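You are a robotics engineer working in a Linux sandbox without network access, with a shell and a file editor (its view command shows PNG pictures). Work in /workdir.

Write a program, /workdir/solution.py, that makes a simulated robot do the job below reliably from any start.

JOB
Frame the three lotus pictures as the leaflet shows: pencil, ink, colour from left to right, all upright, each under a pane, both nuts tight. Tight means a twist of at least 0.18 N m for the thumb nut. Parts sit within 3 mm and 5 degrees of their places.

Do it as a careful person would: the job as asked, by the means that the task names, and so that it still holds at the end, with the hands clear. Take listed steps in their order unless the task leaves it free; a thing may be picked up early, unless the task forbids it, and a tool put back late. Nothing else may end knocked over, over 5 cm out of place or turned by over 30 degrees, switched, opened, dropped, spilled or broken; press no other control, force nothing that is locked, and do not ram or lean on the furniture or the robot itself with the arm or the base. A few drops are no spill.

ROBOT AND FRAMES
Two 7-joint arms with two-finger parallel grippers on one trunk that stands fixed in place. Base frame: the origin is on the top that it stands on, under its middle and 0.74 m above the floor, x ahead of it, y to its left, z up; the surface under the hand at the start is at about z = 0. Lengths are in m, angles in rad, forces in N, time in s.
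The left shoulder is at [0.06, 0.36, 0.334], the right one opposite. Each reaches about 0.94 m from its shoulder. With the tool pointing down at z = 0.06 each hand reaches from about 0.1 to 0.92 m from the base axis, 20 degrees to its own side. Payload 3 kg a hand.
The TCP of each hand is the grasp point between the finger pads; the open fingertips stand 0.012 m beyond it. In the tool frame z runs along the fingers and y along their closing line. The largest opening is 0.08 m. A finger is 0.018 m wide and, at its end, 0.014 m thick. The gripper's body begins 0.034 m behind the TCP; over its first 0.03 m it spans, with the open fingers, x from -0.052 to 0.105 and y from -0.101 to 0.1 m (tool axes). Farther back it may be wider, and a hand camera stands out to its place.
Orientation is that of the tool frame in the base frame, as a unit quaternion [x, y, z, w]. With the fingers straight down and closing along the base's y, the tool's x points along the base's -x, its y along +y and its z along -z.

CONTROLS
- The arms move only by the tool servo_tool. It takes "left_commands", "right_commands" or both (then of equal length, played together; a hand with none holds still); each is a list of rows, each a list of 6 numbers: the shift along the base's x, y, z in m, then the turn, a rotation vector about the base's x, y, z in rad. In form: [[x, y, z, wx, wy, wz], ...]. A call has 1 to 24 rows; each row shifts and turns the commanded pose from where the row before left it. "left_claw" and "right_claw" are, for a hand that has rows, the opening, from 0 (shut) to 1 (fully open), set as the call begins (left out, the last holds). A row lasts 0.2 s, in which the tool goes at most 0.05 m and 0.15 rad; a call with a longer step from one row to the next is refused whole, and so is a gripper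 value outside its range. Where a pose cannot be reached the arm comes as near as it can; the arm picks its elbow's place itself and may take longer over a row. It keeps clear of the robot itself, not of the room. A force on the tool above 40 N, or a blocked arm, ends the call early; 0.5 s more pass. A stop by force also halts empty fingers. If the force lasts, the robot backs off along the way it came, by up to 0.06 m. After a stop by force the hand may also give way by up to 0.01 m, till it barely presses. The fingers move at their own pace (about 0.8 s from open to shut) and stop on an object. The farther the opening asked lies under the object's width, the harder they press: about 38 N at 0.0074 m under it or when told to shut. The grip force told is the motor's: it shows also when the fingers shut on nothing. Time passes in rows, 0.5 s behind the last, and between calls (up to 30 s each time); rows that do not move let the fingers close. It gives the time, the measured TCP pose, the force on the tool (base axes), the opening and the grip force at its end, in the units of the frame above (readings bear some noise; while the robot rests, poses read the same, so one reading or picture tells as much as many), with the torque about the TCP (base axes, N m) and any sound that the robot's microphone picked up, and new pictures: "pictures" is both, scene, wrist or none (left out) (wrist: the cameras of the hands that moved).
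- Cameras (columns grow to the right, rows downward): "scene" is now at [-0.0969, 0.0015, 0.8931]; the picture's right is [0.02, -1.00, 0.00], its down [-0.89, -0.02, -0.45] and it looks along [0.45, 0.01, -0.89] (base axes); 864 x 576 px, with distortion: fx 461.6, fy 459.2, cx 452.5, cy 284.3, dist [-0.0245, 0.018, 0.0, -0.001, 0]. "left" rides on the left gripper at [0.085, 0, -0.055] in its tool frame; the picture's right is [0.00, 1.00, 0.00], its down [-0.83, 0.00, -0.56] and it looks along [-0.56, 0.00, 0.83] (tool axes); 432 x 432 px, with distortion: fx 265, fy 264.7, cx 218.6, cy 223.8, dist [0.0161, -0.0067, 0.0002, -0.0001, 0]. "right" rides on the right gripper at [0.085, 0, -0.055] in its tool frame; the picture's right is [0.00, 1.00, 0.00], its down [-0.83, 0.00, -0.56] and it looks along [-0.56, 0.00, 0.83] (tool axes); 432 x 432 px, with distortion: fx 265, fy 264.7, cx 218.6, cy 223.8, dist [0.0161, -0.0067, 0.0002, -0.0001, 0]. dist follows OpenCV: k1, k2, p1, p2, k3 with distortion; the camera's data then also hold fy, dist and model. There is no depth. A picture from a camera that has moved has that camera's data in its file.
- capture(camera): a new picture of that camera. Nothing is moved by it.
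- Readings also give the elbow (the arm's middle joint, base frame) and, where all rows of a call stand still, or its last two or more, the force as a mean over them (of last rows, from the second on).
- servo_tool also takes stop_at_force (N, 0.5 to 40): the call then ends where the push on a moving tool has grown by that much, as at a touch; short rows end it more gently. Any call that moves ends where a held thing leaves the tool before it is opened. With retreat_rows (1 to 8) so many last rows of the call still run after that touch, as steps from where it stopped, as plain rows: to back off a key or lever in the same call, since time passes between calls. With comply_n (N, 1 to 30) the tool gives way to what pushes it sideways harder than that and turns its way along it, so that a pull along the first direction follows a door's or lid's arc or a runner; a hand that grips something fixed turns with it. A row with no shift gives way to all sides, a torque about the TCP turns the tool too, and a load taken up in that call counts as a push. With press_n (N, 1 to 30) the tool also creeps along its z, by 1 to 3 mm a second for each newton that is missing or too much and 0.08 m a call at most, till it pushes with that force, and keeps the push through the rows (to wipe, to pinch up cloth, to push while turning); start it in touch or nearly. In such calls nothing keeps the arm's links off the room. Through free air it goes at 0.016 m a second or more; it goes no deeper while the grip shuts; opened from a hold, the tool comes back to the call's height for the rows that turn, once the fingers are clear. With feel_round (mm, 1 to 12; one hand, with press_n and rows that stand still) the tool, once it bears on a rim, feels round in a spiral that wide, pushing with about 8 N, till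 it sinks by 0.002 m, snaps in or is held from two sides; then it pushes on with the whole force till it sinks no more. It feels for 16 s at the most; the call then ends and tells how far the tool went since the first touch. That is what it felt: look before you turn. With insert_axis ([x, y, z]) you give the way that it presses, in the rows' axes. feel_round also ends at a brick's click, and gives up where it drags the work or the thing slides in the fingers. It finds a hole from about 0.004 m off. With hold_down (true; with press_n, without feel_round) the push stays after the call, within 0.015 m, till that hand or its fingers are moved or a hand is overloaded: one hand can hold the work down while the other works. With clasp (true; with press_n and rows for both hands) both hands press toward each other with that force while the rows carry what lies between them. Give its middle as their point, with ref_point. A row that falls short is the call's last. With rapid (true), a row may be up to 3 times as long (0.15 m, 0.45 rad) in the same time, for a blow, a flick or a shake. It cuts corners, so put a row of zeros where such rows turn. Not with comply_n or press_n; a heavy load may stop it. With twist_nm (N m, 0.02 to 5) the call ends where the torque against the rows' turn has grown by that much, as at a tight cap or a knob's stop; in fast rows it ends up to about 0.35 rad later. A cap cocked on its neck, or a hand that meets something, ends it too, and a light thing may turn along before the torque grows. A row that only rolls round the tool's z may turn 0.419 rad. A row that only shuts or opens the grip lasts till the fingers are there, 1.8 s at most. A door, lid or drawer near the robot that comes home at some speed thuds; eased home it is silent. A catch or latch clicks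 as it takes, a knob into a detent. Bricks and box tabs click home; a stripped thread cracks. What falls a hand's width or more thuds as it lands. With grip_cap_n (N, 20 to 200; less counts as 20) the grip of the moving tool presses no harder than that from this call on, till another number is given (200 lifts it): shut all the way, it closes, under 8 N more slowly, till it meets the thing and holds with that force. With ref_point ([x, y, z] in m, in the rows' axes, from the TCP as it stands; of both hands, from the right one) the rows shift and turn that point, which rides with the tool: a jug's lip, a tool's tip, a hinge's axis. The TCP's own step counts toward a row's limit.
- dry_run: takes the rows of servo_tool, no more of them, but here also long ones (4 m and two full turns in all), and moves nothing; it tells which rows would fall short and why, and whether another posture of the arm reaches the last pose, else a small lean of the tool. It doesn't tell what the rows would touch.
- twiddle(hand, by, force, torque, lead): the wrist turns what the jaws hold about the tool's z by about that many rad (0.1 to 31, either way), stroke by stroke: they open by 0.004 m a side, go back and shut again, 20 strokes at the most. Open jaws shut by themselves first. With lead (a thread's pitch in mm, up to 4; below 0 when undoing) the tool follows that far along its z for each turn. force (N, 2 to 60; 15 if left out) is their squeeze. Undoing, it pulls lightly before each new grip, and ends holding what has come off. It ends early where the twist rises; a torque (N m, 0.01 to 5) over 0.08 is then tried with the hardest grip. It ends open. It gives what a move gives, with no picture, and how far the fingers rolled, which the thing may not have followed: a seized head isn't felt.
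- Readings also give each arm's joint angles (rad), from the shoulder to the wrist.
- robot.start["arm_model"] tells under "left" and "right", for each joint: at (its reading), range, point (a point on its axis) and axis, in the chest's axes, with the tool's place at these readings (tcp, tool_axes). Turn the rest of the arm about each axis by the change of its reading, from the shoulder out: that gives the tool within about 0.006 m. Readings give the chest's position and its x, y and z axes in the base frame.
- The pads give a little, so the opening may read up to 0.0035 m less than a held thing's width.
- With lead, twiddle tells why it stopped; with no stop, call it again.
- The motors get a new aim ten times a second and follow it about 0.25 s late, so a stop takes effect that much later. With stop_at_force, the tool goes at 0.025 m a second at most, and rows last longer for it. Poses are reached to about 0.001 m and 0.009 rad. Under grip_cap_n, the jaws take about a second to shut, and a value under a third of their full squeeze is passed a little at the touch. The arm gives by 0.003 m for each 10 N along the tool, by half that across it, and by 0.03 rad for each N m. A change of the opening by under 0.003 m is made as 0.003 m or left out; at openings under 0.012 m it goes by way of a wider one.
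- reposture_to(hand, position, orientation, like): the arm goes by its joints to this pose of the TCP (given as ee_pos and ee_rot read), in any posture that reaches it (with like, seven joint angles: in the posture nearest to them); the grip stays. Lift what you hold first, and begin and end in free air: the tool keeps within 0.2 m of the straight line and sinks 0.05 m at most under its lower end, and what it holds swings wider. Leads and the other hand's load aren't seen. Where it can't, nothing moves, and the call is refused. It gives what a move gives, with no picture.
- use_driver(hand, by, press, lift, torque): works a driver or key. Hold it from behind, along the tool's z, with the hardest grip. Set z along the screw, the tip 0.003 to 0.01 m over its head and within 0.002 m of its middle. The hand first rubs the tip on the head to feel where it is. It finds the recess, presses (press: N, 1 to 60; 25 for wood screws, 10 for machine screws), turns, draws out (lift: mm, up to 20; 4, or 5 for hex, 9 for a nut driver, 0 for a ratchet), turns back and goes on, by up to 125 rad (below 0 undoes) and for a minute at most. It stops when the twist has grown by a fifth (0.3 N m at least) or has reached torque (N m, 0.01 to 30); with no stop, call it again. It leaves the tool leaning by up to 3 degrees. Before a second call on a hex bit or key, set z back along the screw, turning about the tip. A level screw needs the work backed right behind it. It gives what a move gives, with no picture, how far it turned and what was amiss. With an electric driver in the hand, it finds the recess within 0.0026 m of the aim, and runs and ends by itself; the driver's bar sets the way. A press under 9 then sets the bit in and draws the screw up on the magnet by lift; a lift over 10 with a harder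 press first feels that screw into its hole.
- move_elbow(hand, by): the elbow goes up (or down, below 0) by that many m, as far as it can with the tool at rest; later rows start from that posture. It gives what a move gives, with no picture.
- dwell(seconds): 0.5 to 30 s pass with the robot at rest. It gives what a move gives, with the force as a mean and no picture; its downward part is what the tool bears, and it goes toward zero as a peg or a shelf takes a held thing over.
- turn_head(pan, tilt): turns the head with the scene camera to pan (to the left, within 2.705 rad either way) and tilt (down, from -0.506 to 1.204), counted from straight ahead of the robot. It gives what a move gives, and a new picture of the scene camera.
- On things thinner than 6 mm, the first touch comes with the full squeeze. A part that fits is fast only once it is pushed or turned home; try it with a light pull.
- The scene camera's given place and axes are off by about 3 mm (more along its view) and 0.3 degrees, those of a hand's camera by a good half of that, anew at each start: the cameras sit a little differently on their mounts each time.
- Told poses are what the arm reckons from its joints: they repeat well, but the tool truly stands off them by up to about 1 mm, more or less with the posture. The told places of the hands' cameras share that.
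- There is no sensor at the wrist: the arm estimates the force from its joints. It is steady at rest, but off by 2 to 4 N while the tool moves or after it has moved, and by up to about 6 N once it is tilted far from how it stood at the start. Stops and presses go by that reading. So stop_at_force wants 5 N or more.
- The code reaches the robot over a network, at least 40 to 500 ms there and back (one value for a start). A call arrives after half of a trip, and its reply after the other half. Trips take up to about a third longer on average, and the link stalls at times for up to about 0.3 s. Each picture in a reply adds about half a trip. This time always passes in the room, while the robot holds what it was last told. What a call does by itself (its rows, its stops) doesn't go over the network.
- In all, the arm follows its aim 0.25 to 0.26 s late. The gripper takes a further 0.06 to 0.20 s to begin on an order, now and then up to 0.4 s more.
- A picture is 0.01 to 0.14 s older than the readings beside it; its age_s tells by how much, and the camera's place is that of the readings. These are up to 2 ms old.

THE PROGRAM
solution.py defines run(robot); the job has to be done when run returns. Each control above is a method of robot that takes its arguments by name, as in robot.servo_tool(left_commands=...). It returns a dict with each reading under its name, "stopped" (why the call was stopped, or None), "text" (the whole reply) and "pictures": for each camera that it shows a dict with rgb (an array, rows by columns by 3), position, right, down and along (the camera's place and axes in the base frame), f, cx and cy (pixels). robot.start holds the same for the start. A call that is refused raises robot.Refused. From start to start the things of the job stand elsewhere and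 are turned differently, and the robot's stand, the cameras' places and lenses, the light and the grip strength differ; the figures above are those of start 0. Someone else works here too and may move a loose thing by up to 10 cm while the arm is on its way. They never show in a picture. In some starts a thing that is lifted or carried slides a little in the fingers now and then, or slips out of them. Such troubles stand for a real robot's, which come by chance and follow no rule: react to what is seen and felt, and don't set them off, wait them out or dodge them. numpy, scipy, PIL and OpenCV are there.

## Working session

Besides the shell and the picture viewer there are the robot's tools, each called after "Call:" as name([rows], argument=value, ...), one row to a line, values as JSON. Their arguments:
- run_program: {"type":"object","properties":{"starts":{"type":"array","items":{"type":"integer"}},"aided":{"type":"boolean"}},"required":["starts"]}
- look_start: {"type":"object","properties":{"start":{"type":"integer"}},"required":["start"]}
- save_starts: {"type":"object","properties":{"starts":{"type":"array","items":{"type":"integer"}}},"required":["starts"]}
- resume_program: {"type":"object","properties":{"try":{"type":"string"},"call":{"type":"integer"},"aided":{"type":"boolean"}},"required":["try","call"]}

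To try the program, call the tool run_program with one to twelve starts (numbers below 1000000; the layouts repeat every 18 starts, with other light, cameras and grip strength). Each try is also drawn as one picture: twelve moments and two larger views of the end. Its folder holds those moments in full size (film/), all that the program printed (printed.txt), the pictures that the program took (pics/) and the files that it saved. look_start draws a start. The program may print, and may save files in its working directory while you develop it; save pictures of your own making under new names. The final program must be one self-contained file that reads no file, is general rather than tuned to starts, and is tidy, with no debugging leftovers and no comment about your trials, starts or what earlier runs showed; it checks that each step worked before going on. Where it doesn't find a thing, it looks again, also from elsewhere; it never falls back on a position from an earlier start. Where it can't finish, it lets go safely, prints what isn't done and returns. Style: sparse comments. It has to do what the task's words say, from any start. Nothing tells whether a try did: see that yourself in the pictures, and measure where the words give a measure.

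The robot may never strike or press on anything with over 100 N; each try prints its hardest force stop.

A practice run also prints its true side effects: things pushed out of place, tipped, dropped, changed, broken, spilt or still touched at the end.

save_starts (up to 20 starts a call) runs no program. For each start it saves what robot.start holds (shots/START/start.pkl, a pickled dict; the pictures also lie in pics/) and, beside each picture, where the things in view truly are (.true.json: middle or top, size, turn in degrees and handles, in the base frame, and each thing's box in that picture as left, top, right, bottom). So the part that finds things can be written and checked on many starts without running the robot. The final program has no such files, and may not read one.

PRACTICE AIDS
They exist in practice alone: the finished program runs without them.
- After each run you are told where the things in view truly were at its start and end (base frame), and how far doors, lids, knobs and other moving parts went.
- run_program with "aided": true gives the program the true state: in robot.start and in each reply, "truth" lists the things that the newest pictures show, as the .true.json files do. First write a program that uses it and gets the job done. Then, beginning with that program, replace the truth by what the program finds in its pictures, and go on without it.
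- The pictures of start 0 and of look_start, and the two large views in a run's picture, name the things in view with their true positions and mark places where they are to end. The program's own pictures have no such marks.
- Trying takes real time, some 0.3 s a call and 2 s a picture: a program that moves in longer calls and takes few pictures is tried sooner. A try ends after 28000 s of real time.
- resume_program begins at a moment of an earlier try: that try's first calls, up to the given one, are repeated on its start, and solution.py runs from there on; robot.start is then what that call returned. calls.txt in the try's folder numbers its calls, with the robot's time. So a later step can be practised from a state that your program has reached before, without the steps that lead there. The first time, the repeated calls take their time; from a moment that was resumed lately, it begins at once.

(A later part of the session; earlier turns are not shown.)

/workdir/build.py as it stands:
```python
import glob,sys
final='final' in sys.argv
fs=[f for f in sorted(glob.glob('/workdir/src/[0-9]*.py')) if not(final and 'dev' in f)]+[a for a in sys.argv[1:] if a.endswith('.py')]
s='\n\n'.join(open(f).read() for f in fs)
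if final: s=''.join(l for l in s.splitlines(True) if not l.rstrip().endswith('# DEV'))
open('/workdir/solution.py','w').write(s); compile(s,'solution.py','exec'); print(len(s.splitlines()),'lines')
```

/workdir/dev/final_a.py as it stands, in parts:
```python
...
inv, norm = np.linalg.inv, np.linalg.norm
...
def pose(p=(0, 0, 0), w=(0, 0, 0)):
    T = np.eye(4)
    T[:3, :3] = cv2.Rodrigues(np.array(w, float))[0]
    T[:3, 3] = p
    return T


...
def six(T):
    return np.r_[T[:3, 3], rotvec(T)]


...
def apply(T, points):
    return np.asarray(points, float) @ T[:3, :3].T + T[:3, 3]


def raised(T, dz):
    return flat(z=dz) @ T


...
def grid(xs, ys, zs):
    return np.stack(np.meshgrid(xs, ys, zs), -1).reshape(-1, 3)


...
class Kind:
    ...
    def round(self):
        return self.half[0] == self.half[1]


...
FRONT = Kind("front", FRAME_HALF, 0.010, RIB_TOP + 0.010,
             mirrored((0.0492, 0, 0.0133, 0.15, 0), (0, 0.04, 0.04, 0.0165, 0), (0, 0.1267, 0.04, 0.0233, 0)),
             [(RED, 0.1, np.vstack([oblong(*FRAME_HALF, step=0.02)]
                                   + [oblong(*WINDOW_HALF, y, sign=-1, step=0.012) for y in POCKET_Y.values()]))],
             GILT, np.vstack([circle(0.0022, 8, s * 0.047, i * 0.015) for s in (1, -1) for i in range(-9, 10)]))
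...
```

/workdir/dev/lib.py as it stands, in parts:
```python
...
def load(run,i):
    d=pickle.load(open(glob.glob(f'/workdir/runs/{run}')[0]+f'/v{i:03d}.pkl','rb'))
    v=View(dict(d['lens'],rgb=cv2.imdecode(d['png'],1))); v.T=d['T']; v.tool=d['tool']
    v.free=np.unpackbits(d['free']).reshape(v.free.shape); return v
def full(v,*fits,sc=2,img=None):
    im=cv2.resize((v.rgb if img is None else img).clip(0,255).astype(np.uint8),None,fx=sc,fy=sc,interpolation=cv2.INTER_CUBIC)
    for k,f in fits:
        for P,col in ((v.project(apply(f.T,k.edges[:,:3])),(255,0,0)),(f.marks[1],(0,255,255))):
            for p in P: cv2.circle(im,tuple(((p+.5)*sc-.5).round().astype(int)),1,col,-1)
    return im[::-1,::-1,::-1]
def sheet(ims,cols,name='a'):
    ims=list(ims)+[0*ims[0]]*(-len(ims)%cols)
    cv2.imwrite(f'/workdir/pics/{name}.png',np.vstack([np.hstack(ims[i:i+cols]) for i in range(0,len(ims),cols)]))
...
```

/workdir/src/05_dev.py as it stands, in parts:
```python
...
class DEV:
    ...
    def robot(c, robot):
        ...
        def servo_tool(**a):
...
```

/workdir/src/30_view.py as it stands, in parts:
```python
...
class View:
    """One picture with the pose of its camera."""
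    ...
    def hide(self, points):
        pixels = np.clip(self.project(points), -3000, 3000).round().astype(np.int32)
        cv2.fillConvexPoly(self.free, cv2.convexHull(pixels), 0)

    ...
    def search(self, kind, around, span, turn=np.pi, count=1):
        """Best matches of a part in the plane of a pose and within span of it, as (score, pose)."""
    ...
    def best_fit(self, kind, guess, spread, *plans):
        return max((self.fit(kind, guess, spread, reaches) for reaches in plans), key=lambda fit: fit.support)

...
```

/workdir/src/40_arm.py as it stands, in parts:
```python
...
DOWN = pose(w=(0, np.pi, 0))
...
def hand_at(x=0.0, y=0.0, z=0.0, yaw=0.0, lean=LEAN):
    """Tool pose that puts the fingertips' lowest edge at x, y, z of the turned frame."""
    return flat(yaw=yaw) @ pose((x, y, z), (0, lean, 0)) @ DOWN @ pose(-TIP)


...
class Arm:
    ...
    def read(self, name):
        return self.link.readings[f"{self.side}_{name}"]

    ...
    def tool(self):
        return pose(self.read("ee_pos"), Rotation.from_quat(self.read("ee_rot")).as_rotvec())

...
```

View /tmp/m90.png

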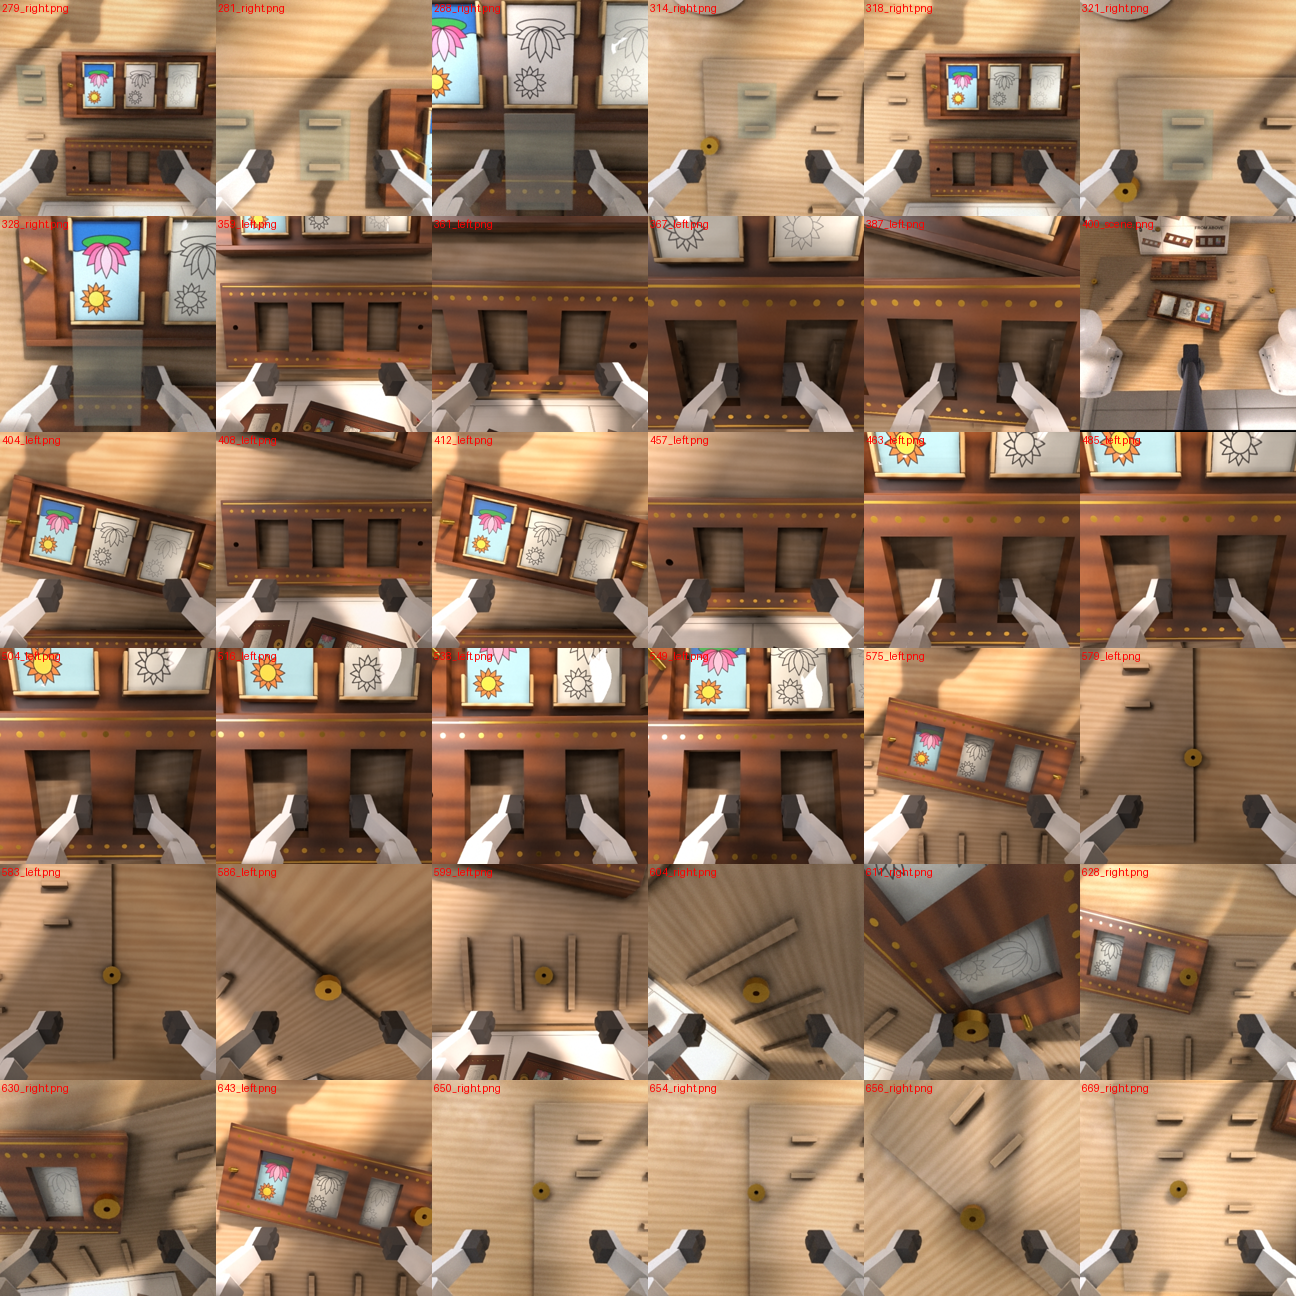

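```bash
cd /workdir && cat runs/057_start90/pics/367_left.json; echo; cat dev/lib.py | head -60; grep -n "" runs/057_start90/calls.txt | sed -n 330,375p | cut -d: -f2
```

```text
{"position": [0.3309, 0.0706, 0.1286], "right": [-0.0009, 1.0, 0.0029], "down": [0.9564, 0.0001, 0.2919], "along": [0.2919, 0.003, -0.9564], "f": 265.0, "cx": 218.6, "cy": 223.8, "fy": 264.7, "dist": [0.0161, -0.0067, 0.0002, -0.0001, 0], "model": "radial", "age_s": 0.026}
import glob, json, pickle, time
exec('\n\n'.join(open(f).read() for f in sorted(glob.glob('/workdir/src/[0-9]*.py'))))
np.set_printoptions(precision=2, suppress=True, linewidth=200)
NAMES = {'frame back': BACK, 'frame front': FRONT, 'pencil picture': PICTURE, 'ink picture': PICTURE, 'colour picture': PICTURE, 'acrylic pane': PANE, 'thumb nut': NUT, 'framing board': BOARD}
def draw(v,k,f,r=45,sc=5,edges=None,img=None):
    c=v.project(f.T[:3,3]).round().astype(int)
    im=cv2.copyMakeBorder((v.rgb if img is None else img).clip(0,255).astype(np.uint8),*[r+300]*4,0)[c[1]+300:c[1]+300+2*r,c[0]+300:c[0]+300+2*r]
    im=cv2.resize(im,None,fx=sc,fy=sc,interpolation=cv2.INTER_CUBIC)
    for P,col in ((v.project(apply(f.T,(k.edges if edges is None else edges)[:,:3])),(255,0,0)),(f.marks[1],(0,255,255))):
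        for p in P: cv2.circle(im,tuple(((p-c+r+.5)*sc-.5).round().astype(int)),1,col,-1)
    return im[::-1,::-1,::-1]
def load(run,i):
    d=pickle.load(open(glob.glob(f'/workdir/runs/{run}')[0]+f'/v{i:03d}.pkl','rb'))
    v=View(dict(d['lens'],rgb=cv2.imdecode(d['png'],1))); v.T=d['T']; v.tool=d['tool']
    v.free=np.unpackbits(d['free']).reshape(v.free.shape); return v
def full(v,*fits,sc=2,img=None):
    im=cv2.resize((v.rgb if img is None else img).clip(0,255).astype(np.uint8),None,fx=sc,fy=sc,interpolation=cv2.INTER_CUBIC)
    for k,f in fits:
        for P,col in ((v.project(apply(f.T,k.edges[:,:3])),(255,0,0)),(f.marks[1],(0,255,255))):
            for p in P: cv2.circle(im,tuple(((p+.5)*sc-.5).round().astype(int)),1,col,-1)
    return im[::-1,::-1,::-1]
def sheet(ims,cols,name='a'):
    ims=list(ims)+[0*ims[0]]*(-len(ims)%cols)
    cv2.imwrite(f'/workdir/pics/{name}.png',np.vstack([np.hstack(ims[i:i+cols]) for i in range(0,len(ims),cols)]))
DEV.log=lambda *a:print(*a)
def crop(run,i,p,r=54,size=432):
    v=load(run,i); c=v.project(p).round().astype(int)
    im=cv2.copyMakeBorder(v.rgb.astype(np.uint8),*[300]*4,0)[c[1]+300-r:c[1]+300+r,c[0]+300-r:c[0]+300+r]
    return cv2.resize(im,(size,size),interpolation=cv2.INTER_CUBIC)[::-1,::-1,::-1]
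330 496.6 s servo_tool
331 498.2 s servo_tool
332 499.0 s servo_tool
333 500.6 s servo_tool
334 501.5 s servo_tool
335 503.1 s servo_tool
336 503.9 s servo_tool
337 505.6 s servo_tool
338 506.4 s servo_tool
339 508.2 s servo_tool
340 510.3 s servo_tool
341 511.9 s servo_tool
342 514.6 s servo_tool
343 514.7 s capture
344 517.2 s servo_tool
345 520.6 s servo_tool
346 522.1 s servo_tool
347 523.7 s servo_tool
348 524.8 s servo_tool
349 526.4 s servo_tool
350 527.2 s servo_tool
351 528.0 s servo_tool
352 528.9 s servo_tool
353 531.3 s reposture_to
354 533.1 s servo_tool
355 533.3 s capture
356 536.2 s servo_tool
357 538.4 s reposture_to
358 539.8 s servo_tool
359 539.9 s capture
360 542.8 s servo_tool
361 544.7 s reposture_to
362 546.1 s servo_tool
363 546.2 s capture
364 547.2 s servo_tool
365 549.1 s reposture_to
366 550.5 s servo_tool
367 550.6 s capture
368 554.5 s servo_tool
369 555.4 s servo_tool
370 558.9 s servo_tool
371 560.3 s servo_tool
372 561.5 s servo_tool
373 562.3 s servo_tool
374 563.7 s servo_tool
375 566.9 s servo_tool
```

```bash
cd /workdir && for d in runs/056_start*; do echo "== $d"; awk '/BRING front/{f=1} f{print} /BRING nut|ASIDE nut/{if(f)exit}' $d/log.txt | grep -E "hold|seated|frame again|servo_tool|off front" | cut -c1-190; done | head -90
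```

```text
== runs/056_start59
[310 v43 460s]   hold [ 0.06  0.37  0.14 -1.65 -0.29  1.72] 1.00 93
[310 v43 460s]   frame again [-1.42 -1.88  0.04 -0.02  0.13 -3.4 ] 0.86 30
[328 v43 487s]   seated front [-0.16  0.08  1.19 -1.12  7.68 -3.18]
[334 v44 493s]   off front 0.5786136521009344 [0.41 0.43 0.44 0.45]
== runs/056_start78
[282 v40 408s]   hold [ 0.07 -0.25  0.17 -0.95  0.26 -0.05] 1.00 99
[282 v40 408s]   frame again [-0.27 -1.5   0.26 -0.22 -0.07  1.42] 1.00 36
[290 v40 423s]   seated front [-0.41  0.47  1.24  3.02  0.37  0.98]
[296 v41 429s]   off front 0.6881057993392836 [0.62 0.6  0.37 0.34]
== runs/056_start79
[360 v47 569s]   hold [ 0.01 -0.19  0.31  0.58  1.1  -0.86] 1.00 102
[360 v47 569s]   frame again [-0.1  -2.78  0.02 -0.   -0.06  2.19] 0.92 43
[378 v47 598s]   seated front [ 0.41  0.09  1.39  0.16 -0.48 -5.7 ]
[384 v48 605s]   off front 1.0069692162857358 [0.34 0.3  0.68 0.65]
== runs/056_start80
[330 v48 469s]   hold [ 0.11 -0.03  0.29 -0.28 -0.65 -0.49] 1.00 101
[330 v48 469s]   frame again [-0.03 -0.48  0.35 -0.21  0.17  0.48] 0.92 43
[344 v48 490s]   seated front [ 0.24  0.05  1.96  0.45 -0.47 -2.5 ]
[350 v49 497s]   off front 0.8259085895856444 [0.58 0.56 0.73 0.71]
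== runs/056_start81
[322 v44 541s]   hold [-0.23  0.01 -0.14  0.47 -1.88  0.3 ] 1.00 97
[322 v44 541s]   frame again [ 0.63 -0.13 -0.13  0.21 -0.05 -0.02] 0.79 37
[332 v44 562s]   seated front [-0.04  0.6   1.38  0.27  1.5  -0.12]
[338 v45 570s]   off front 0.533529326466109 [0.48 0.5  0.55 0.57]
== runs/056_start82
[320 v43 513s]   hold [-0.18  0.66  0.27  0.6  -0.25 -2.22] 1.00 98
[320 v43 513s]   frame again [ 0.05 -0.28 -0.02  0.06  0.02 -0.4 ] 0.92 30
[332 v43 534s]   seated front [-0.02  0.16  1.94 -0.75  1.53 -3.01]
[338 v44 542s]   off front 0.7756195765565577 [0.51 0.52 0.51 0.52]
== runs/056_start83
[338 v45 549s]   hold [ 0.12 -0.23  0.16  0.24  1.17 -0.47] 1.00 102
[338 v45 549s]   frame again [ 0.24 -1.82  0.01 -0.15  0.03  0.89] 0.89 43
[342 v45 560s]   seated front [ 0.12  0.57  1.51 -2.78  1.19  3.78]
[348 v46 568s]   off front 1.2108058629482776 [0.73 0.73 0.92 0.92]
== runs/056_start84
[302 v40 552s]   hold [-0.44  0.34  0.13 -0.47  0.72 -0.88] 1.00 99
[302 v40 552s]   frame again [-0.   -1.54 -0.12 -0.44  0.07  1.68] 1.00 36
[310 v40 570s]   seated front [ 0.14 -0.25  1.18  1.59  0.8   1.32]
[316 v41 578s]   off front 0.8435664811886623 [0.4  0.41 0.38 0.38]
== runs/056_start85
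[309 v45 523s]   hold [ 0.2   0.   -0.01  1.29 -1.74  0.42] 1.00 98
[309 v45 523s]   frame again [ 0.62 -0.19 -0.15 -0.01  0.06 -0.97] 0.79 37
[325 v45 552s]   seated front [-0.31  0.4   1.14 -0.45  0.26  2.75]
[331 v46 560s]   off front 0.8862823203556885 [0.72 0.72 0.81 0.82]
== runs/056_start86
[304 v40 559s]   hold [ 0.02 -0.48  0.33 -0.81  0.17 -2.65] 1.00 95
[304 v40 559s]   frame again [ 0.13 -2.12 -0.08 -0.15  0.09  2.92] 1.00 39
[322 v40 593s]   seated front [ 0.36  0.01  2.06  5.54 -2.18  1.41]
[328 v41 602s]   off front 0.7060999576608273 [0.67 0.68 0.65 0.67]
== runs/056_start87
[299 v43 515s]   hold [-0.04 -0.18  0.15 -0.26 -0.2  -0.27] 1.00 96
[299 v43 515s]   frame again [ 0.44 -1.46 -0.04  0.06 -0.05  0.66] 0.94 35
[303 v43 526s]   seated front [ 0.21  0.67  1.15  1.9  -0.06  0.77]
[309 v44 534s]   off front 0.38404109111306317 [0.51 0.49 0.53 0.51]
== runs/056_start88
[297 v40 416s]   hold [ 0.28  0.56 -0.02 -1.26  0.    0.32] 1.00 96
[297 v40 416s]   frame again [-0.1  -1.47  0.04 -0.09  0.24  4.67] 0.77 38
[313 v40 441s]   seated front [-0.53 -0.24  1.3   2.47 -2.33 -3.24]
[319 v41 447s]   off front 1.3307437477024786 [0.46 0.47 0.44 0.45]
```

```bash
cd /workdir/dev && cat > t_front.py <<'E'
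from lib import *
def pic(s,n):
    f=f'/workdir/runs/057_start{s}/pics/{n}'
    d=json.load(open(f+'.json')); d['rgb']=cv2.imread(f+'.png')[...,::-1]; return View(d)
v0=pic(90,'000_left')
mount=np.eye(4); mount[:3,3]=[0.085,0,-0.055]; a=np.arctan2(0.56,0.83)
mount[:3,:3]=(inv(DOWN)@v0.told)[:3,:3]
ims=[]
for s,ns in ((90,'367 387 463 485 504 516 538 549'),(89,'509 526 601')):
  for n in ns.split():
    v=pic(s,n+'_left'); tool=v.told@inv(mount)
    best=None
    for y in (0.04,-0.04):
      for lean in (0.3,0):
        hold=inv(hand_at(0.012,y,-0.008,0,lean))
        f=v.best_fit(FRONT,tool@hold,[0.005,0.002,0.002,0.02,0.1,0.02],(4,2,2),(20,12,7,4,2,2))
        if f.support>0.6: print(s,n,y,lean,'tool',six(tool@DOWN)*1e3,'front',six(f.T)*1e3,'d',six(inv(tool@hold)@f.T)*1e3,round(f.support,2),len(f.marks[0]))
        if not best or f.support>best.support: best=f
    ims.append(full(v,(FRONT,best),sc=1))
sheet(ims,4,'fr')
E
python t_front.py
```

```text
90 367 0.04 0.3 tool [395.61  70.64  50.74   3.34 303.04  -2.43] front [387.35  33.5   43.48   1.5   -3.12   2.48] d [-0.88  2.82 -0.73 -1.43 -6.15  5.37] 0.83 137
90 367 -0.04 0.3 tool [395.61  70.64  50.74   3.34 303.04  -2.43] front [387.16 108.51  43.59   1.49  -3.12   2.48] d [-1.28 -2.18 -0.84 -1.43 -6.16  5.37] 0.83 137
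90 463 -0.04 0.3 tool [ 348.82  -47.46   50.62   30.24  300.88 -217.26] front [ 350.16   -3.92   44.     -1.18   -2.35 -216.3 ] d [-0.86  2.81 -0.07  1.84 -4.25  2.2 ] 0.81 132
89 509 0.04 0.3 tool [370.27  63.19  51.35   1.87 298.33 -15.  ] front [363.29  23.3   45.86  -0.12  -2.34 -14.18] d [ 0.86  0.01  0.95  0.28 -0.68  0.87] 0.81 133
89 509 -0.04 0.3 tool [370.27  63.19  51.35   1.87 298.33 -15.  ] front [364.35  98.3   45.85  -0.14  -2.35 -14.19] d [ 0.8  -4.98  0.97  0.25 -0.68  0.86] 0.81 133
89 601 0.04 0.3 tool [ 341.7    24.12   50.87   39.18  303.92 -226.03] front [ 325.23  -13.01   45.38   -1.67    5.58 -232.67] d [-0.35  0.08  1.09 -6.58 -0.41 -4.22] 0.81 133
89 601 -0.04 0.3 tool [ 341.7    24.12   50.87   39.18  303.92 -226.03] front [ 342.52   59.97   45.21   -1.7     5.58 -232.68] d [-0.03 -4.92  0.6  -6.61 -0.42 -4.23] 0.81 133
```

View /workdir/pics/fr.png

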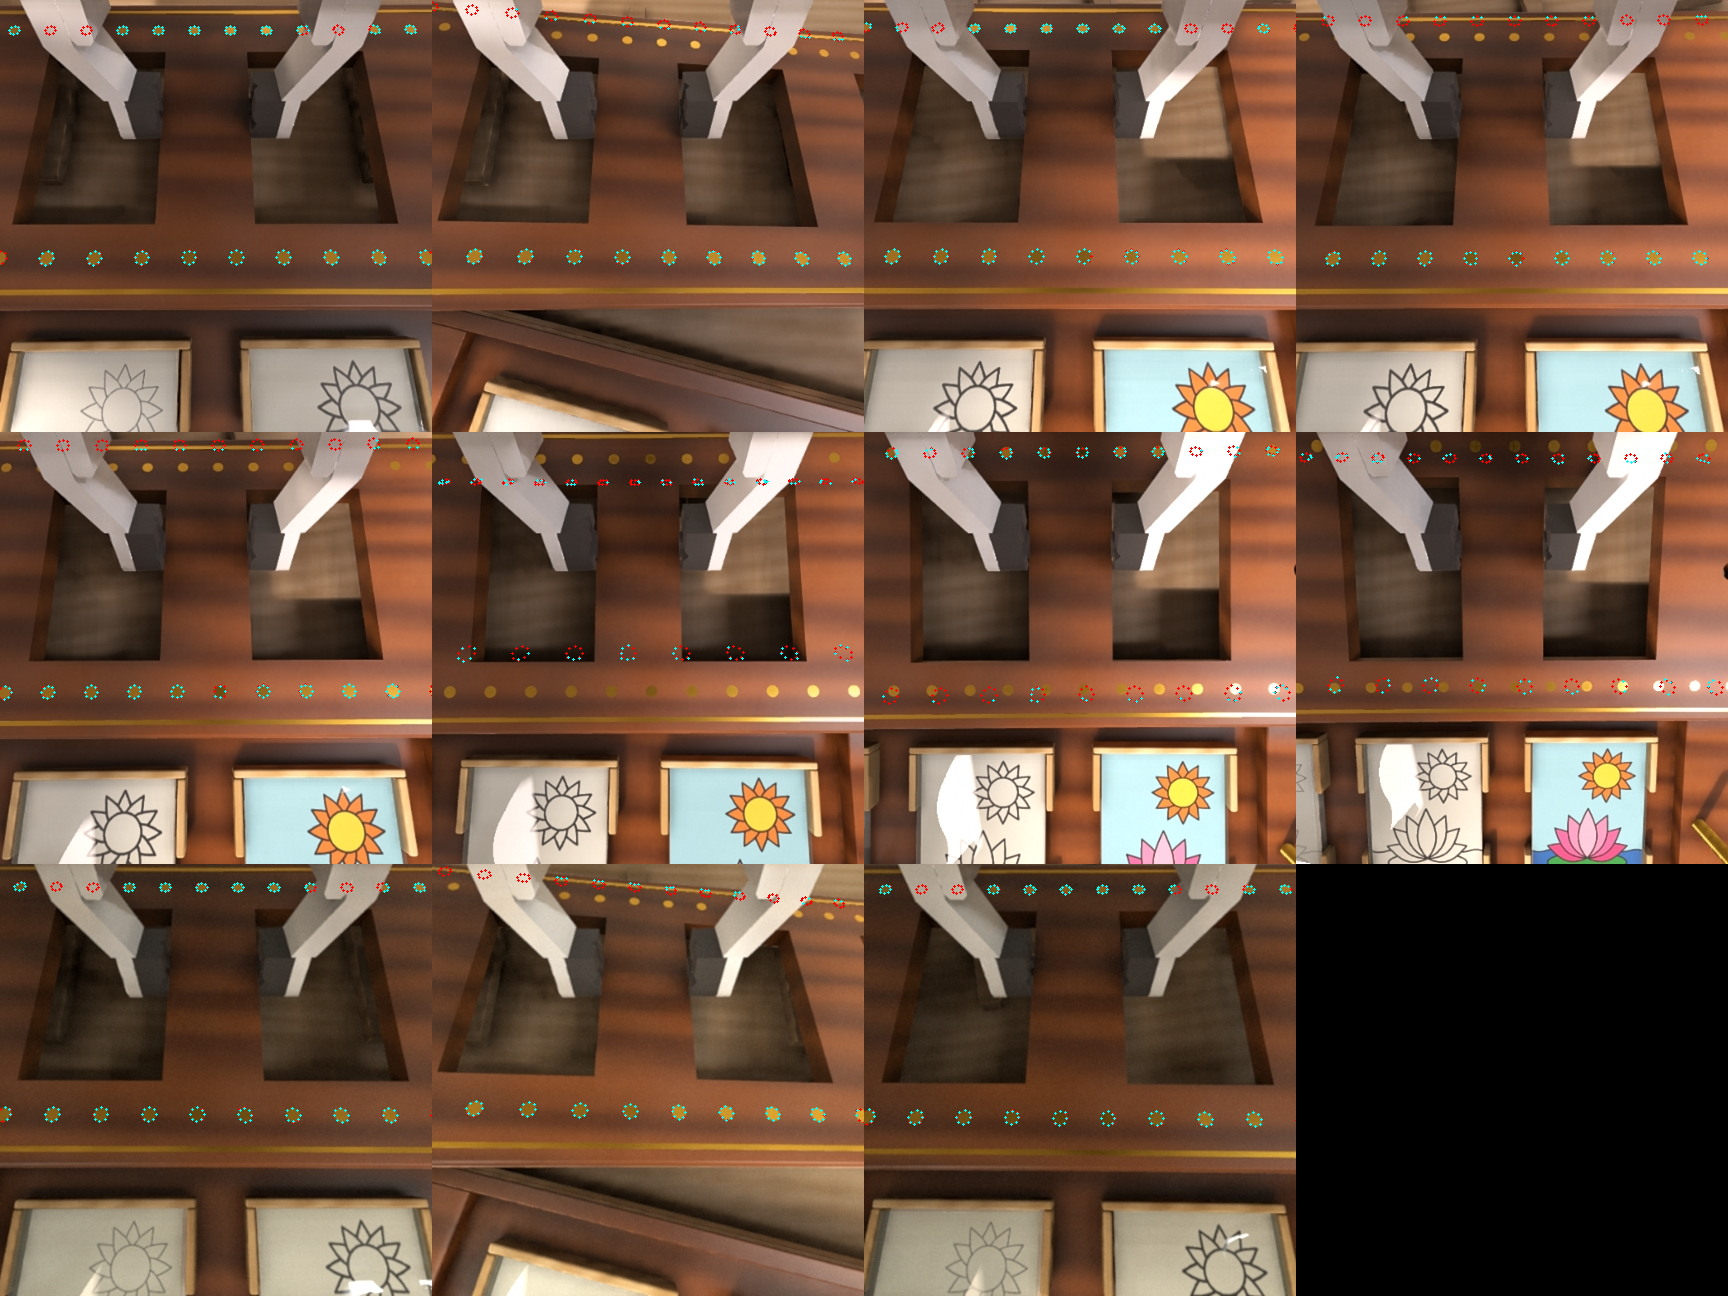

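```bash
cd /workdir/dev && cat > t_front.py <<'E'
from lib import *
def pic(s,n):
    f=f'/workdir/runs/057_start{s}/pics/{n}'
    d=json.load(open(f+'.json')); d['rgb']=cv2.imread(f+'.png')[...,::-1]; return View(d)
v0=pic(90,'000_left')
mount=np.eye(4); mount[:3,3]=[0.085,0,-0.055]; a=np.arctan2(0.56,0.83)
mount[:3,:3]=(inv(DOWN)@v0.told)[:3,:3]
def look(s,n):
    view=pic(s,n+'_left'); view.tool=view.told@inv(mount); half=0.0155
    for s in (1, -1):
        for piece in (((-0.002, 0.014), (0.011, 0.014), (-0.002, -0.009), (0.018, -0.009)),
                      ((0.002, -0.009), (0.018, -0.006), (0.011, -0.036), (0.06, -0.036))):
            view.hide(apply(view.tool, [(x, s * (half + y), z) for y, z in piece for x in (-0.012, 0.012)]))
    return view
CASES=((90,0.04,'367 387'),(90,-0.04,'463 485 504 516 538 549'),(89,0.04,'509 526 601'))
if __name__=='__main__':
 ims=[]
 for s,y,ns in CASES:
  for n in ns.split():
    v=look(s,n); tool=v.tool
    hold=inv(hand_at(0.012,y,-0.008,0,0.3)); fs=[]
    for r in np.arange(-0.2,0.21,0.05):
      for p in np.arange(-0.4,0.41,0.1):
        g=tool@hold@pose((0.005,y,-0.005),(r,p,0))@pose((-0.005,-y,0.005))
        fs.append(v.best_fit(FRONT,g,[0.005,0.002,0.005,0.05,0.1,0.02],(12,7,4,2,2)))
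    f=max(fs,key=lambda f:len(f.marks[0]))
    G=pose((0.005,y,-0.005))
    print(s,n,'tool',six(tool@DOWN)*1e3,'front',six(f.T)*1e3,'d',six(inv(tool@hold@G)@f.T@G)*1e3,round(f.support,2),len(f.marks[0]))
    ims.append(full(v,(FRONT,f),sc=1))
 sheet(ims,4,'fr')
E
python t_front.py
```

```text
90 367 tool [395.61  70.64  50.74   3.34 303.04  -2.43] front [387.34  33.52  43.5    0.57  -3.02   2.38] d [-1.06  2.85 -0.77 -2.35 -6.06  5.28] 1.0 96
90 387 tool [396.53  67.99  50.41   1.12 298.91   5.49] front [388.9   30.7   37.    80.39  36.37  12.55] d [-1.    3.03 -3.91 78.57 37.26  7.23] 1.0 100
90 463 tool [ 348.82  -47.46   50.62   30.24  300.88 -217.26] front [ 350.17   -3.91   43.97   -1.69   -2.19 -216.4 ] d [-0.75  2.84 -0.13  1.32 -4.14  2.1 ] 0.98 95
90 485 tool [ 348.81  -48.4    50.13   28.37  297.81 -219.89] front [ 350.07   -4.83   39.45   -8.46   -5.15 -215.85] d [-0.85  2.85 -3.87 -3.18 -4.56  4.98] 1.0 96
90 504 tool [ 350.11  -48.36   49.07   42.97  373.73 -224.64] front [ 350.65   -4.54   36.89   -2.25   -0.67 -219.98] d [ -0.49   2.84  -5.89  -2.73 -76.3    7.3 ] 0.96 98
90 516 tool [ 350.59  -49.37   49.3    53.77  483.22 -212.52] front [ 349.34   -5.25   37.23   -0.54   -4.22 -210.73] d [   0.04    2.82   -6.31   -1.79 -189.51    6.21] 1.0 110
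90 538 tool [ 350.62  -49.56   49.5    64.78  585.43 -216.58] front [ 348.09   -5.13   37.4    -0.75   -9.55 -212.94] d [   0.53    2.84   -6.85   -0.38 -297.37    9.97] 1.0 112
90 549 tool [ 351.64  -51.1    50.2    81.12  686.06 -220.24] front [ 348.18   -6.33   38.68    7.86   -9.75 -222.19] d [   1.04    2.85   -7.25    5.38 -398.12    9.18] 1.0 115
89 509 tool [370.27  63.19  51.35   1.87 298.33 -15.  ] front [363.3   23.31  45.85   0.09  -2.5  -14.04] d [ 0.84  0.02  0.97  0.48 -0.83  1.01] 1.0 96
89 526 tool [371.27  60.33  50.15 -11.87 296.91 -16.95] front [364.67  20.16  39.68  67.5   92.87 -14.38] d [ 0.82  0.19 -1.79 80.99 96.56  1.09] 1.0 95
89 601 tool [ 341.7    24.12   50.87   39.18  303.92 -226.03] front [ 325.23  -13.01   45.4    -1.95    5.5  -232.7 ] d [-0.18  0.03  0.84 -6.85 -0.53 -4.26] 1.0 96
```

```bash
cd /workdir && python - <<'E'
import glob,re
import numpy as np
n=0
for f in sorted(glob.glob('runs/0[2-5]*/log.txt')):
    L=open(f).read().splitlines(); on=False; out=[]; odd=False
    for l in L:
        if 'BRING' in l: on='front' in l
        if 'ASIDE' in l: on=False
        if on and re.search('  hold|seated|SETBACK|DROPPED|SPOIL|BRING|shut',l):
            out.append(l[:130])
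            if '  hold' in l:
                n+=1
                v=np.array(re.findall(r'-?[\d.]+(?:e[-+]\d+)?',l.split('hold')[1].split(']')[0]),float)
                if abs(v[:3]).max()>1.5 or abs(v[3:]).max()>15: odd=True
            if 'SETBACK' in l: odd=True
    if odd and not any('DROPPED' in l or 'SPOIL' in l for l in out): print('==',f); print('\n'.join(out[:12]))
print(n)
E
```

```text
== runs/020_start0/log.txt
[330 v45 612s] BRING front  left
[335 v46 624s]   shut 326 36.7
[338 v47 628s]   hold [ 0.06  0.5   0.3   0.64 -1.93 -0.48] 1.00 99
[338 v47 628s] SETBACK the frame is not where it was
[354 v49 663s] BRING front  left
[359 v50 674s]   shut 326 37.6
[362 v51 678s]   hold [ 0.01  0.23  0.09  1.34 -1.18  0.  ] 1.00 99
[362 v51 678s] SETBACK the frame is not where it was
[378 v53 714s] BRING front  left
[383 v54 725s]   shut 326 38.2
[386 v55 729s]   hold [ 0.09  0.13  0.23  2.25 -0.58 -0.4 ] 1.00 99
[386 v55 729s] SETBACK the frame is not where it was
== runs/020_start1/log.txt
[327 v44 477s] BRING front  left
[332 v45 486s]   shut 327 43.3
[335 v46 489s]   hold [ 0.25  0.72  0.07  0.03  2.78 -0.97] 1.00 99
[341 v46 499s]   seated front [ 1.17 -0.25 20.15  0.54 -0.76  1.55]
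[344 v47 503s]   hold [ 0.05 -0.02 -0.01  4.1  -0.43 -0.23] 1.00 99
[344 v47 503s] SETBACK the frame is not where it was
[360 v49 535s] BRING front  left
[365 v50 544s]   shut 327 43.6
[368 v51 547s]   hold [ 0.13  0.3  -0.18 -0.47  2.3  -0.99] 1.00 99
[376 v51 559s]   seated front [ 0.91 -0.4  21.16  9.55  2.67  7.78]
[379 v52 563s]   hold [ 0.1  -0.04 -0.19  8.69 -0.21  2.71] 1.00 99
[386 v52 574s]   seated front [ 0.23 -0.04 22.22  5.01 -5.67  6.24]
== runs/020_start3/log.txt
[349 v45 659s] BRING front  left
[354 v46 670s]   shut 327 32.0
[357 v47 674s]   hold [ 0.    0.67  0.02 -0.9   0.54  0.74] 1.00 101
[377 v47 708s]   seated front [ 0.07 -0.11 22.16 -0.86  1.02  1.45]
[380 v48 713s]   hold [-0.11  0.02  0.33  3.29  0.23 -2.19] 1.00 100
[391 v48 734s]   seated front [ 0.31 -0.36 22.22 -1.66 -3.09  0.23]
[394 v49 739s]   hold [-0.03 -0.    0.15  1.68 -0.48 -0.08] 1.00 100
[405 v49 759s]   seated front [-0.09 -0.17 22.25  0.47 -1.72  1.67]
[408 v50 764s]   hold [-0.04 -0.    0.21  0.18 -5.65 -0.19] 1.00 100
[425 v50 794s]   seated front [-0.16  0.2  22.   -0.18  0.86  2.35]
[428 v51 799s]   hold [-0.01 -0.01  0.14  1.78 -0.53 -0.19] 1.00 99
[428 v51 799s] SETBACK the frame is not where it was
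== runs/020_start5/log.txt
[342 v43 669s] BRING front  left
[347 v44 681s]   shut 326 23.7
[350 v45 685s]   hold [-0.03  0.46  0.63 -0.13 -1.56  0.4 ] 1.00 93
[372 v45 724s]   seated front [  0.19  -0.43  17.77 -14.97  -1.63  -4.44]
[375 v46 729s]   hold [  0.01   0.05   0.96 -16.46   2.84  -0.  ] 1.00 95
[375 v46 729s] SETBACK the frame is not where it was
[391 v48 765s] BRING front  left
[396 v49 778s]   shut 326 23.7
[399 v50 782s]   hold [-0.25  0.58  0.27 -0.84 -0.99  0.54] 1.00 92
[418 v50 816s]   seated front [ 0.14 -0.08 22.65 -2.35  5.07  0.26]
[421 v51 821s]   hold [-0.02 -0.    0.17  1.78 -0.5   0.13] 1.00 93
[429 v51 837s]   seated front [ 0.14  0.17 22.7  -2.76 -3.63 -0.83]
== runs/033_start21/log.txt
[325 v43 494s] BRING front  left
[330 v44 503s]   shut 326 34.8
[333 v45 506s]   hold [-0.06 -0.03  0.2   1.45 -0.1   0.95] 1.00 101
[346 v45 528s]   seated front [ 0.76 -0.53  2.59  7.75 -0.22 -4.12]
[349 v46 532s]   hold [ -0.17   0.04  -4.84   5.72 -17.98  -1.77] 1.00 104
[356 v46 548s]   seated front [ 0.3   0.41  0.31 -0.48 -2.02  0.11]
== runs/033_start35/log.txt
[410 v48 628s] BRING front  left
[415 v49 637s]   shut 325 43.2
[418 v50 640s]   hold [-0.13  0.77  0.05  0.    1.83  0.23] 1.00 93
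[431 v50 661s]   seated front [-0.22  0.11  2.77 -0.22 -0.23 -2.7 ]
[434 v51 666s]   hold [ 0.13 -0.04 -1.8   1.62 -0.53  5.38] 1.00 97
[447 v51 687s]   seated front [-0.01 -0.14  0.53 -0.89 -0.77  0.5 ]
== runs/041_start37/log.txt
[530 v77 915s] BRING front  left
[535 v78 924s]   shut 325 43.4
[538 v79 928s]   hold [ 0.4   0.04  0.2  -0.67 -1.21 -1.12] 1.00 99
[539 v79 930s] SETBACK the front slipped out of the fingers
[547 v80 939s] BRING front  left
[566 v83 971s] BRING front  left
[571 v84 981s]   shut 325 44.4
[574 v85 984s]   hold [ 0.22  0.24  0.18  0.92 -1.11 -1.4 ] 1.00 99
[588 v85 1011s]   seated front [ 0.2  -0.57 -2.    4.5  -2.99  2.17]
== runs/043_start53/log.txt
[346 v46 648s] BRING front  left
[351 v47 659s]   shut 324 42.0
[354 v48 662s]   hold [-0.09  0.88  0.17  1.9  -0.32 -0.03] 1.00 97
[364 v48 684s]   seated front [ 0.84 -0.66  2.4  -1.61  6.46 -4.5 ]
[367 v49 689s]   hold [-0.22  0.02 -1.65  2.89 -4.68 -3.52] 1.00 99
[374 v49 707s]   seated front [ 0.36  0.37  0.8  -1.55 -0.23  0.97]
== runs/051_start58/log.txt
[365 v48 527s] BRING front  left
[370 v49 536s]   shut 325 38.2
[373 v50 538s]   hold [ 0.01 -0.61  0.17  0.45 -1.19  0.92] 1.00 97
[392 v50 566s] SETBACK the left hand did not arrive (stopped in row 4 (left hand): the force on the tool passed its limit at 123 N
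[412 v53 595s] BRING front  left
[417 v54 604s]   shut 325 40.2
[420 v55 606s]   hold [-0.19 -0.27  0.05 -0.41  0.38 -1.4 ] 1.00 97
[431 v55 625s]   seated front [ 0.94 -0.17  2.47 -3.26 -0.06  1.81]
[434 v56 629s]   hold [ 0.   -0.    0.28  1.37 25.77 -1.07] 1.00 94
[454 v56 658s]   seated front [ 0.52 -0.88  2.32 -3.89 -0.58  0.66]
[457 v57 662s]   hold [-0.04  0.02  0.49 -8.03  2.11 -0.73] 1.00 95
[471 v57 685s]   seated front [ 0.05 -0.72  2.18 -0.04 -4.43 -2.03]
== runs/051_start60/log.txt
[334 v45 516s] BRING front  left
[339 v46 525s]   shut 326 40.2
[342 v47 528s]   hold [-0.21  0.25 -0.26  1.79 -1.13 -2.24] 1.00 97
[354 v47 549s] SETBACK the left hand did not arrive (stopped in row 4 (left hand): the force on the tool passed its limit at 40 N 
[374 v50 581s] BRING front  left
[379 v51 590s]   shut 326 39.4
[382 v52 593s]   hold [ 0.25  0.19 -0.34  2.6  -2.72 -1.27] 1.00 97
[387 v52 605s]   seated front [ 0.03  0.13  0.33  0.14  3.5  -2.31]
== runs/055_start63/log.txt
[62 v13 726s] BRING front  left
[182 v24 921s] BRING front  left
[190 v25 936s]   shut 326 40.4
[193 v26 939s]   hold [-0.14 -0.14 -0.02  1.28 -2.63  1.4 ] 1.00 97
[211 v26 966s]   seated front [-0.09  0.09  2.04  1.22  2.95 -2.83]
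[225 v29 981s] SETBACK the nut is not where it was
284
```

```bash
cd /workdir && grep capture runs/057_start90/calls.txt | sed -n 43,56p | tr '\n' ';'; echo; sed -n 316,330p runs/057_start90/calls.txt| tr '\n' ';'; ls runs/057_start89/pics | grep png | grep -n "509\|526"; grep capture runs/057_start89/calls.txt | sed -n 51,52p; cat > dev/x_peek.py <<'E'
def run(robot):
    print({k: robot.start[k] for k in ('left_ee_pos', 'left_ee_rot', 'left_width', 'left_grip_force', 'left_ft_force')})
    for cam in ('left', 'scene'):
        r = robot.capture(camera=cam)
    print([t for t in r['truth'] if 'frame ' in str(t.get('name', t))])
E
python build.py dev/x_peek.py
```

```text
316 476.5 s capture;318 478.4 s capture;324 488.2 s capture;343 514.7 s capture;355 533.3 s capture;359 539.9 s capture;363 546.2 s capture;367 550.6 s capture;409 624.3 s capture;415 634.7 s capture;436 666.3 s capture;455 695.0 s capture;466 715.0 s capture;487 747.1 s capture;
316 476.5 s capture;317 478.2 s servo_tool;318 478.4 s capture;319 480.3 s servo_tool;320 484.1 s servo_tool;321 485.1 s servo_tool;322 486.3 s servo_tool;323 488.0 s servo_tool;324 488.2 s capture;325 490.8 s servo_tool;326 491.6 s servo_tool;327 493.2 s servo_tool;328 494.1 s servo_tool;329 495.7 s servo_tool;330 496.6 s servo_tool;54:509_left.png
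55:526_left.png
459 699.1 s capture
476 722.1 s capture
1556 lines
```

Call:
resume_program(try="057_start90", call=325, aided=true)

```text
start 90: the program ran to its end; ended at 491 s after 2 calls; force stops 0; side effects: frame front is still touched; picture: runs/058_start90/film.png
truly, at the start (base frame, m): frame back middle [0.27, 0.03, 0.029], turned -90.0 degrees; pencil picture middle [0.4, 0.245, 0.017], turned -90.0 degrees; acrylic pane middle [0.4, -0.184, 0.017], turned -91.0 degrees; ink picture middle [0.27, 0.35, 0.017], turned -90.0 degrees; acrylic pane middle [0.27, -0.29, 0.017], turned -90.0 degrees; colour picture middle [0.27, 0.245, 0.017], turned -90.0 degrees; acrylic pane middle [0.27, -0.185, 0.017], turned -90.0 degrees; frame front middle [0.434, -0.087, 0.022], turned -97.0 degrees; thumb nut middle [0.373, 0.429, 0.015], turned 157.0 degrees; thumb nut middle [0.321, -0.359, 0.015], turned 127.0 degrees; framing leaflet middle [0.625, 0.03, 0.133], turned -90.0 degrees; framing board middle [0.355, 0.03, 0.008], turned -90.0 degrees
truly, at the end (base frame, m): frame back middle [0.235, 0.019, 0.029], turned -103.0 degrees; pencil picture middle [0.254, 0.098, 0.022], turned -103.0 degrees; acrylic pane middle [0.254, 0.098, 0.026], turned -103.0 degrees; ink picture middle [0.236, 0.02, 0.022], turned -103.0 degrees; acrylic pane middle [0.218, -0.059, 0.026], turned -103.0 degrees; colour picture middle [0.218, -0.059, 0.022], turned -103.0 degrees; acrylic pane middle [0.236, 0.02, 0.026], turned -103.0 degrees; frame front middle [0.271, 0.027, 0.057], turned -90.0 degrees; thumb nut middle [0.373, 0.429, 0.015], turned 157.0 degrees; thumb nut middle [0.321, -0.359, 0.015], turned 126.0 degrees; framing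 board middle [0.355, 0.03, 0.008], turned -90.0 degrees; framing leaflet middle [0.625, 0.03, 0.133], turned -90.0 degrees
{'left_ee_pos': [0.2781, 0.0672, 0.0732], 'left_ee_rot': [-0.002, 0.989, 0.001, -0.15], 'left_width': 0.0323, 'left_grip_force': 31.4, 'left_ft_force': [0.4, -1.2, 1.5]}
[{'name': 'frame back', 'centre': [0.235, 0.019, 0.029], 'size': [0.3, 0.125, 0.041], 'yaw': -103.0, 'tilt': 0, 'foot_top_z': [0.008, 0.049]}, {'name': 'frame front', 'centre': [0.271, 0.027, 0.057], 'size': [0.3, 0.125, 0.01], 'yaw': -90.0, 'tilt': 4, 'foot_top_z': [0.046, 0.068]}]
```

```bash
cd /workdir && cat > dev/x_peek.py <<'E'
def run(robot):
    for row in [(-0.017,0,0.003),(-0.017,0,0.02)]+[(-0.0085,0,0)]*6:
        s = robot.servo_tool(left_commands=[[*row,0,0,0]], pictures='wrist')
        print(s['left_ee_pos'], s['left_ft_force'], s['left_ft_torque'], s['left_width'], s['stopped'], [(t['centre'],t['yaw'],t['tilt'],t['foot_top_z']) for t in s['truth'] if 'frame ' in t['name']])
E
python build.py dev/x_peek.py
```

```text
1555 lines
```

Call:
resume_program(try="057_start90", call=324, aided=true)

```text
start 90: the program ran to its end; ended at 495 s after 8 calls; force stops 0; side effects: frame front is still touched; picture: runs/059_start90/film.png
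truly, at the start (base frame, m): frame back middle [0.27, 0.03, 0.029], turned -90.0 degrees; pencil picture middle [0.4, 0.245, 0.017], turned -90.0 degrees; acrylic pane middle [0.4, -0.184, 0.017], turned -91.0 degrees; ink picture middle [0.27, 0.35, 0.017], turned -90.0 degrees; acrylic pane middle [0.27, -0.29, 0.017], turned -90.0 degrees; colour picture middle [0.27, 0.245, 0.017], turned -90.0 degrees; acrylic pane middle [0.27, -0.185, 0.017], turned -90.0 degrees; frame front middle [0.434, -0.087, 0.022], turned -97.0 degrees; thumb nut middle [0.373, 0.429, 0.015], turned 157.0 degrees; thumb nut middle [0.321, -0.359, 0.015], turned 127.0 degrees; framing leaflet middle [0.625, 0.03, 0.133], turned -90.0 degrees; framing board middle [0.355, 0.03, 0.008], turned -90.0 degrees
truly, at the end (base frame, m): frame back middle [0.253, 0.027, 0.029], turned -96.0 degrees; pencil picture middle [0.262, 0.107, 0.022], turned -96.0 degrees; acrylic pane middle [0.262, 0.107, 0.026], turned -96.0 degrees; ink picture middle [0.254, 0.027, 0.022], turned -96.0 degrees; acrylic pane middle [0.246, -0.053, 0.026], turned -96.0 degrees; colour picture middle [0.245, -0.053, 0.022], turned -96.0 degrees; acrylic pane middle [0.254, 0.027, 0.026], turned -96.0 degrees; frame front middle [0.304, 0.03, 0.059], turned -90.0 degrees; thumb nut middle [0.373, 0.429, 0.015], turned 157.0 degrees; thumb nut middle [0.321, -0.359, 0.015], turned 126.0 degrees; framing board middle [0.355, 0.03, 0.008], turned -90.0 degrees; framing leaflet middle [0.625, 0.03, 0.133], turned -90.0 degrees
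[0.3783, 0.0707, 0.054] [1.7, 2.1, 0.7] [-0.01, -0.04, 0.16] 0.0327 None [([0.27, 0.027, 0.029], -90.0, 0, [0.008, 0.049]), ([0.37, 0.031, 0.042], -90.0, 0, [0.037, 0.048])]
[0.3618, 0.0699, 0.0736] [-0.6, 1.6, 1.1] [-0.03, -0.33, 0.06] 0.0323 None [([0.27, 0.027, 0.029], -90.0, 0, [0.008, 0.049]), ([0.354, 0.03, 0.058], -90.0, 4, [0.047, 0.069])]
[0.3536, 0.0705, 0.0742] [-0.4, 0.3, 2.2] [0.12, -0.33, -0.02] 0.0323 None [([0.27, 0.027, 0.029], -90.0, 0, [0.008, 0.049]), ([0.346, 0.031, 0.059], -90.0, 4, [0.048, 0.069])]
[0.3447, 0.0705, 0.0742] [0.7, 0.2, -0.1] [0.17, -0.05, 0.0] 0.0323 None [([0.27, 0.027, 0.029], -90.0, 0, [0.008, 0.049]), ([0.337, 0.031, 0.059], -90.0, 4, [0.048, 0.07])]
[0.3365, 0.0707, 0.0746] [0.9, -1.1, -0.6] [0.23, -0.11, 0.19] 0.0323 None [([0.267, 0.027, 0.029], -91.0, 0, [0.008, 0.049]), ([0.329, 0.031, 0.059], -90.0, 4, [0.048, 0.07])]
[0.3279, 0.0696, 0.0743] [1.0, -2.0, -0.4] [0.28, -0.14, 0.08] 0.0323 None [([0.262, 0.027, 0.029], -93.0, 0, [0.008, 0.049]), ([0.32, 0.03, 0.059], -90.0, 4, [0.048, 0.07])]
[0.3193, 0.0701, 0.0742] [0.6, -1.1, -0.6] [0.34, -0.35, 0.2] 0.0323 None [([0.258, 0.027, 0.029], -94.0, 0, [0.008, 0.049]), ([0.312, 0.03, 0.059], -90.0, 4, [0.048, 0.07])]
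[0.3109, 0.0702, 0.0746] [1.8, -0.8, 0.9] [0.27, -0.13, 0.18] 0.0323 None [([0.253, 0.027, 0.029], -96.0, 0, [0.008, 0.049]), ([0.304, 0.03, 0.059], -90.0, 4, [0.048, 0.07])]
```

```bash
cd /workdir/dev && cat > t_front2.py <<'E'
from t_front import *
rng=np.random.default_rng(0)
def plain(v,g): return v.best_fit(FRONT,g,[0.005, 0.002, 0.002, 0.02, 0.1, 0.02],(4,2,2),(20,12,7,4,2,2))
def multi(v,hold):
    gs=[v.tool@pose(w=w)@hold for w in grid([0,0.08,-0.08],[0,0.1,-0.1],[0])]
    return max((plain(v,g) for g in gs),key=lambda f:f.support)
res=[]
for s,y,ns in CASES:
  for n in ns.split()[:3]:
    v=look(s,n); hold=inv(hand_at(0.012,y,-0.008,0,0.3)); fs=[]
    for r in np.arange(-0.1,0.11,0.05):
      for p in np.arange(-0.2,0.21,0.1):
        fs.append(v.best_fit(FRONT,v.tool@pose(w=(r,p,0))@hold,[0.005,0.002,0.005,0.05,0.1,0.02],(12,7,4,2,2)))
    true=max(fs,key=lambda f:len(f.marks[0])).T
    ends=np.array([(0,.132,0),(0,-.132,0),(0.06,0,0)])
    out=np.zeros((2,3),int); t=time.time()
    for i in range(25):
        w=rng.normal(size=3)*[1,1,.2]; w*=rng.uniform(0.03,0.12)/norm(w)
        h=inv(v.tool)@raised(v.tool@pose(w=w)@inv(v.tool)@true,rng.uniform(0.001,0.005))
        for k,f in enumerate((plain(v,v.tool@h),multi(v,h))):
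            e=abs(apply(f.T,ends)-apply(true,ends)).max()
            out[k,0 if e<0.0005 else 1 if f.support<0.6 else 2]+=1
    print(s,n,out.tolist(),'%.2f'%((time.time()-t)/25))
E
python t_front2.py
```

```text
90 367 [[21, 0, 4], [24, 0, 1]] 0.37
90 387 [[9, 0, 16], [25, 0, 0]] 0.43
90 463 [[20, 0, 5], [13, 0, 12]] 0.45
90 485 [[11, 0, 14], [19, 0, 6]] 0.44
90 504 [[18, 0, 7], [22, 0, 3]] 0.47
89 509 [[25, 0, 0], [25, 0, 0]] 0.47
89 526 [[10, 0, 15], [25, 0, 0]] 0.40
89 601 [[23, 0, 2], [25, 0, 0]] 0.45
```

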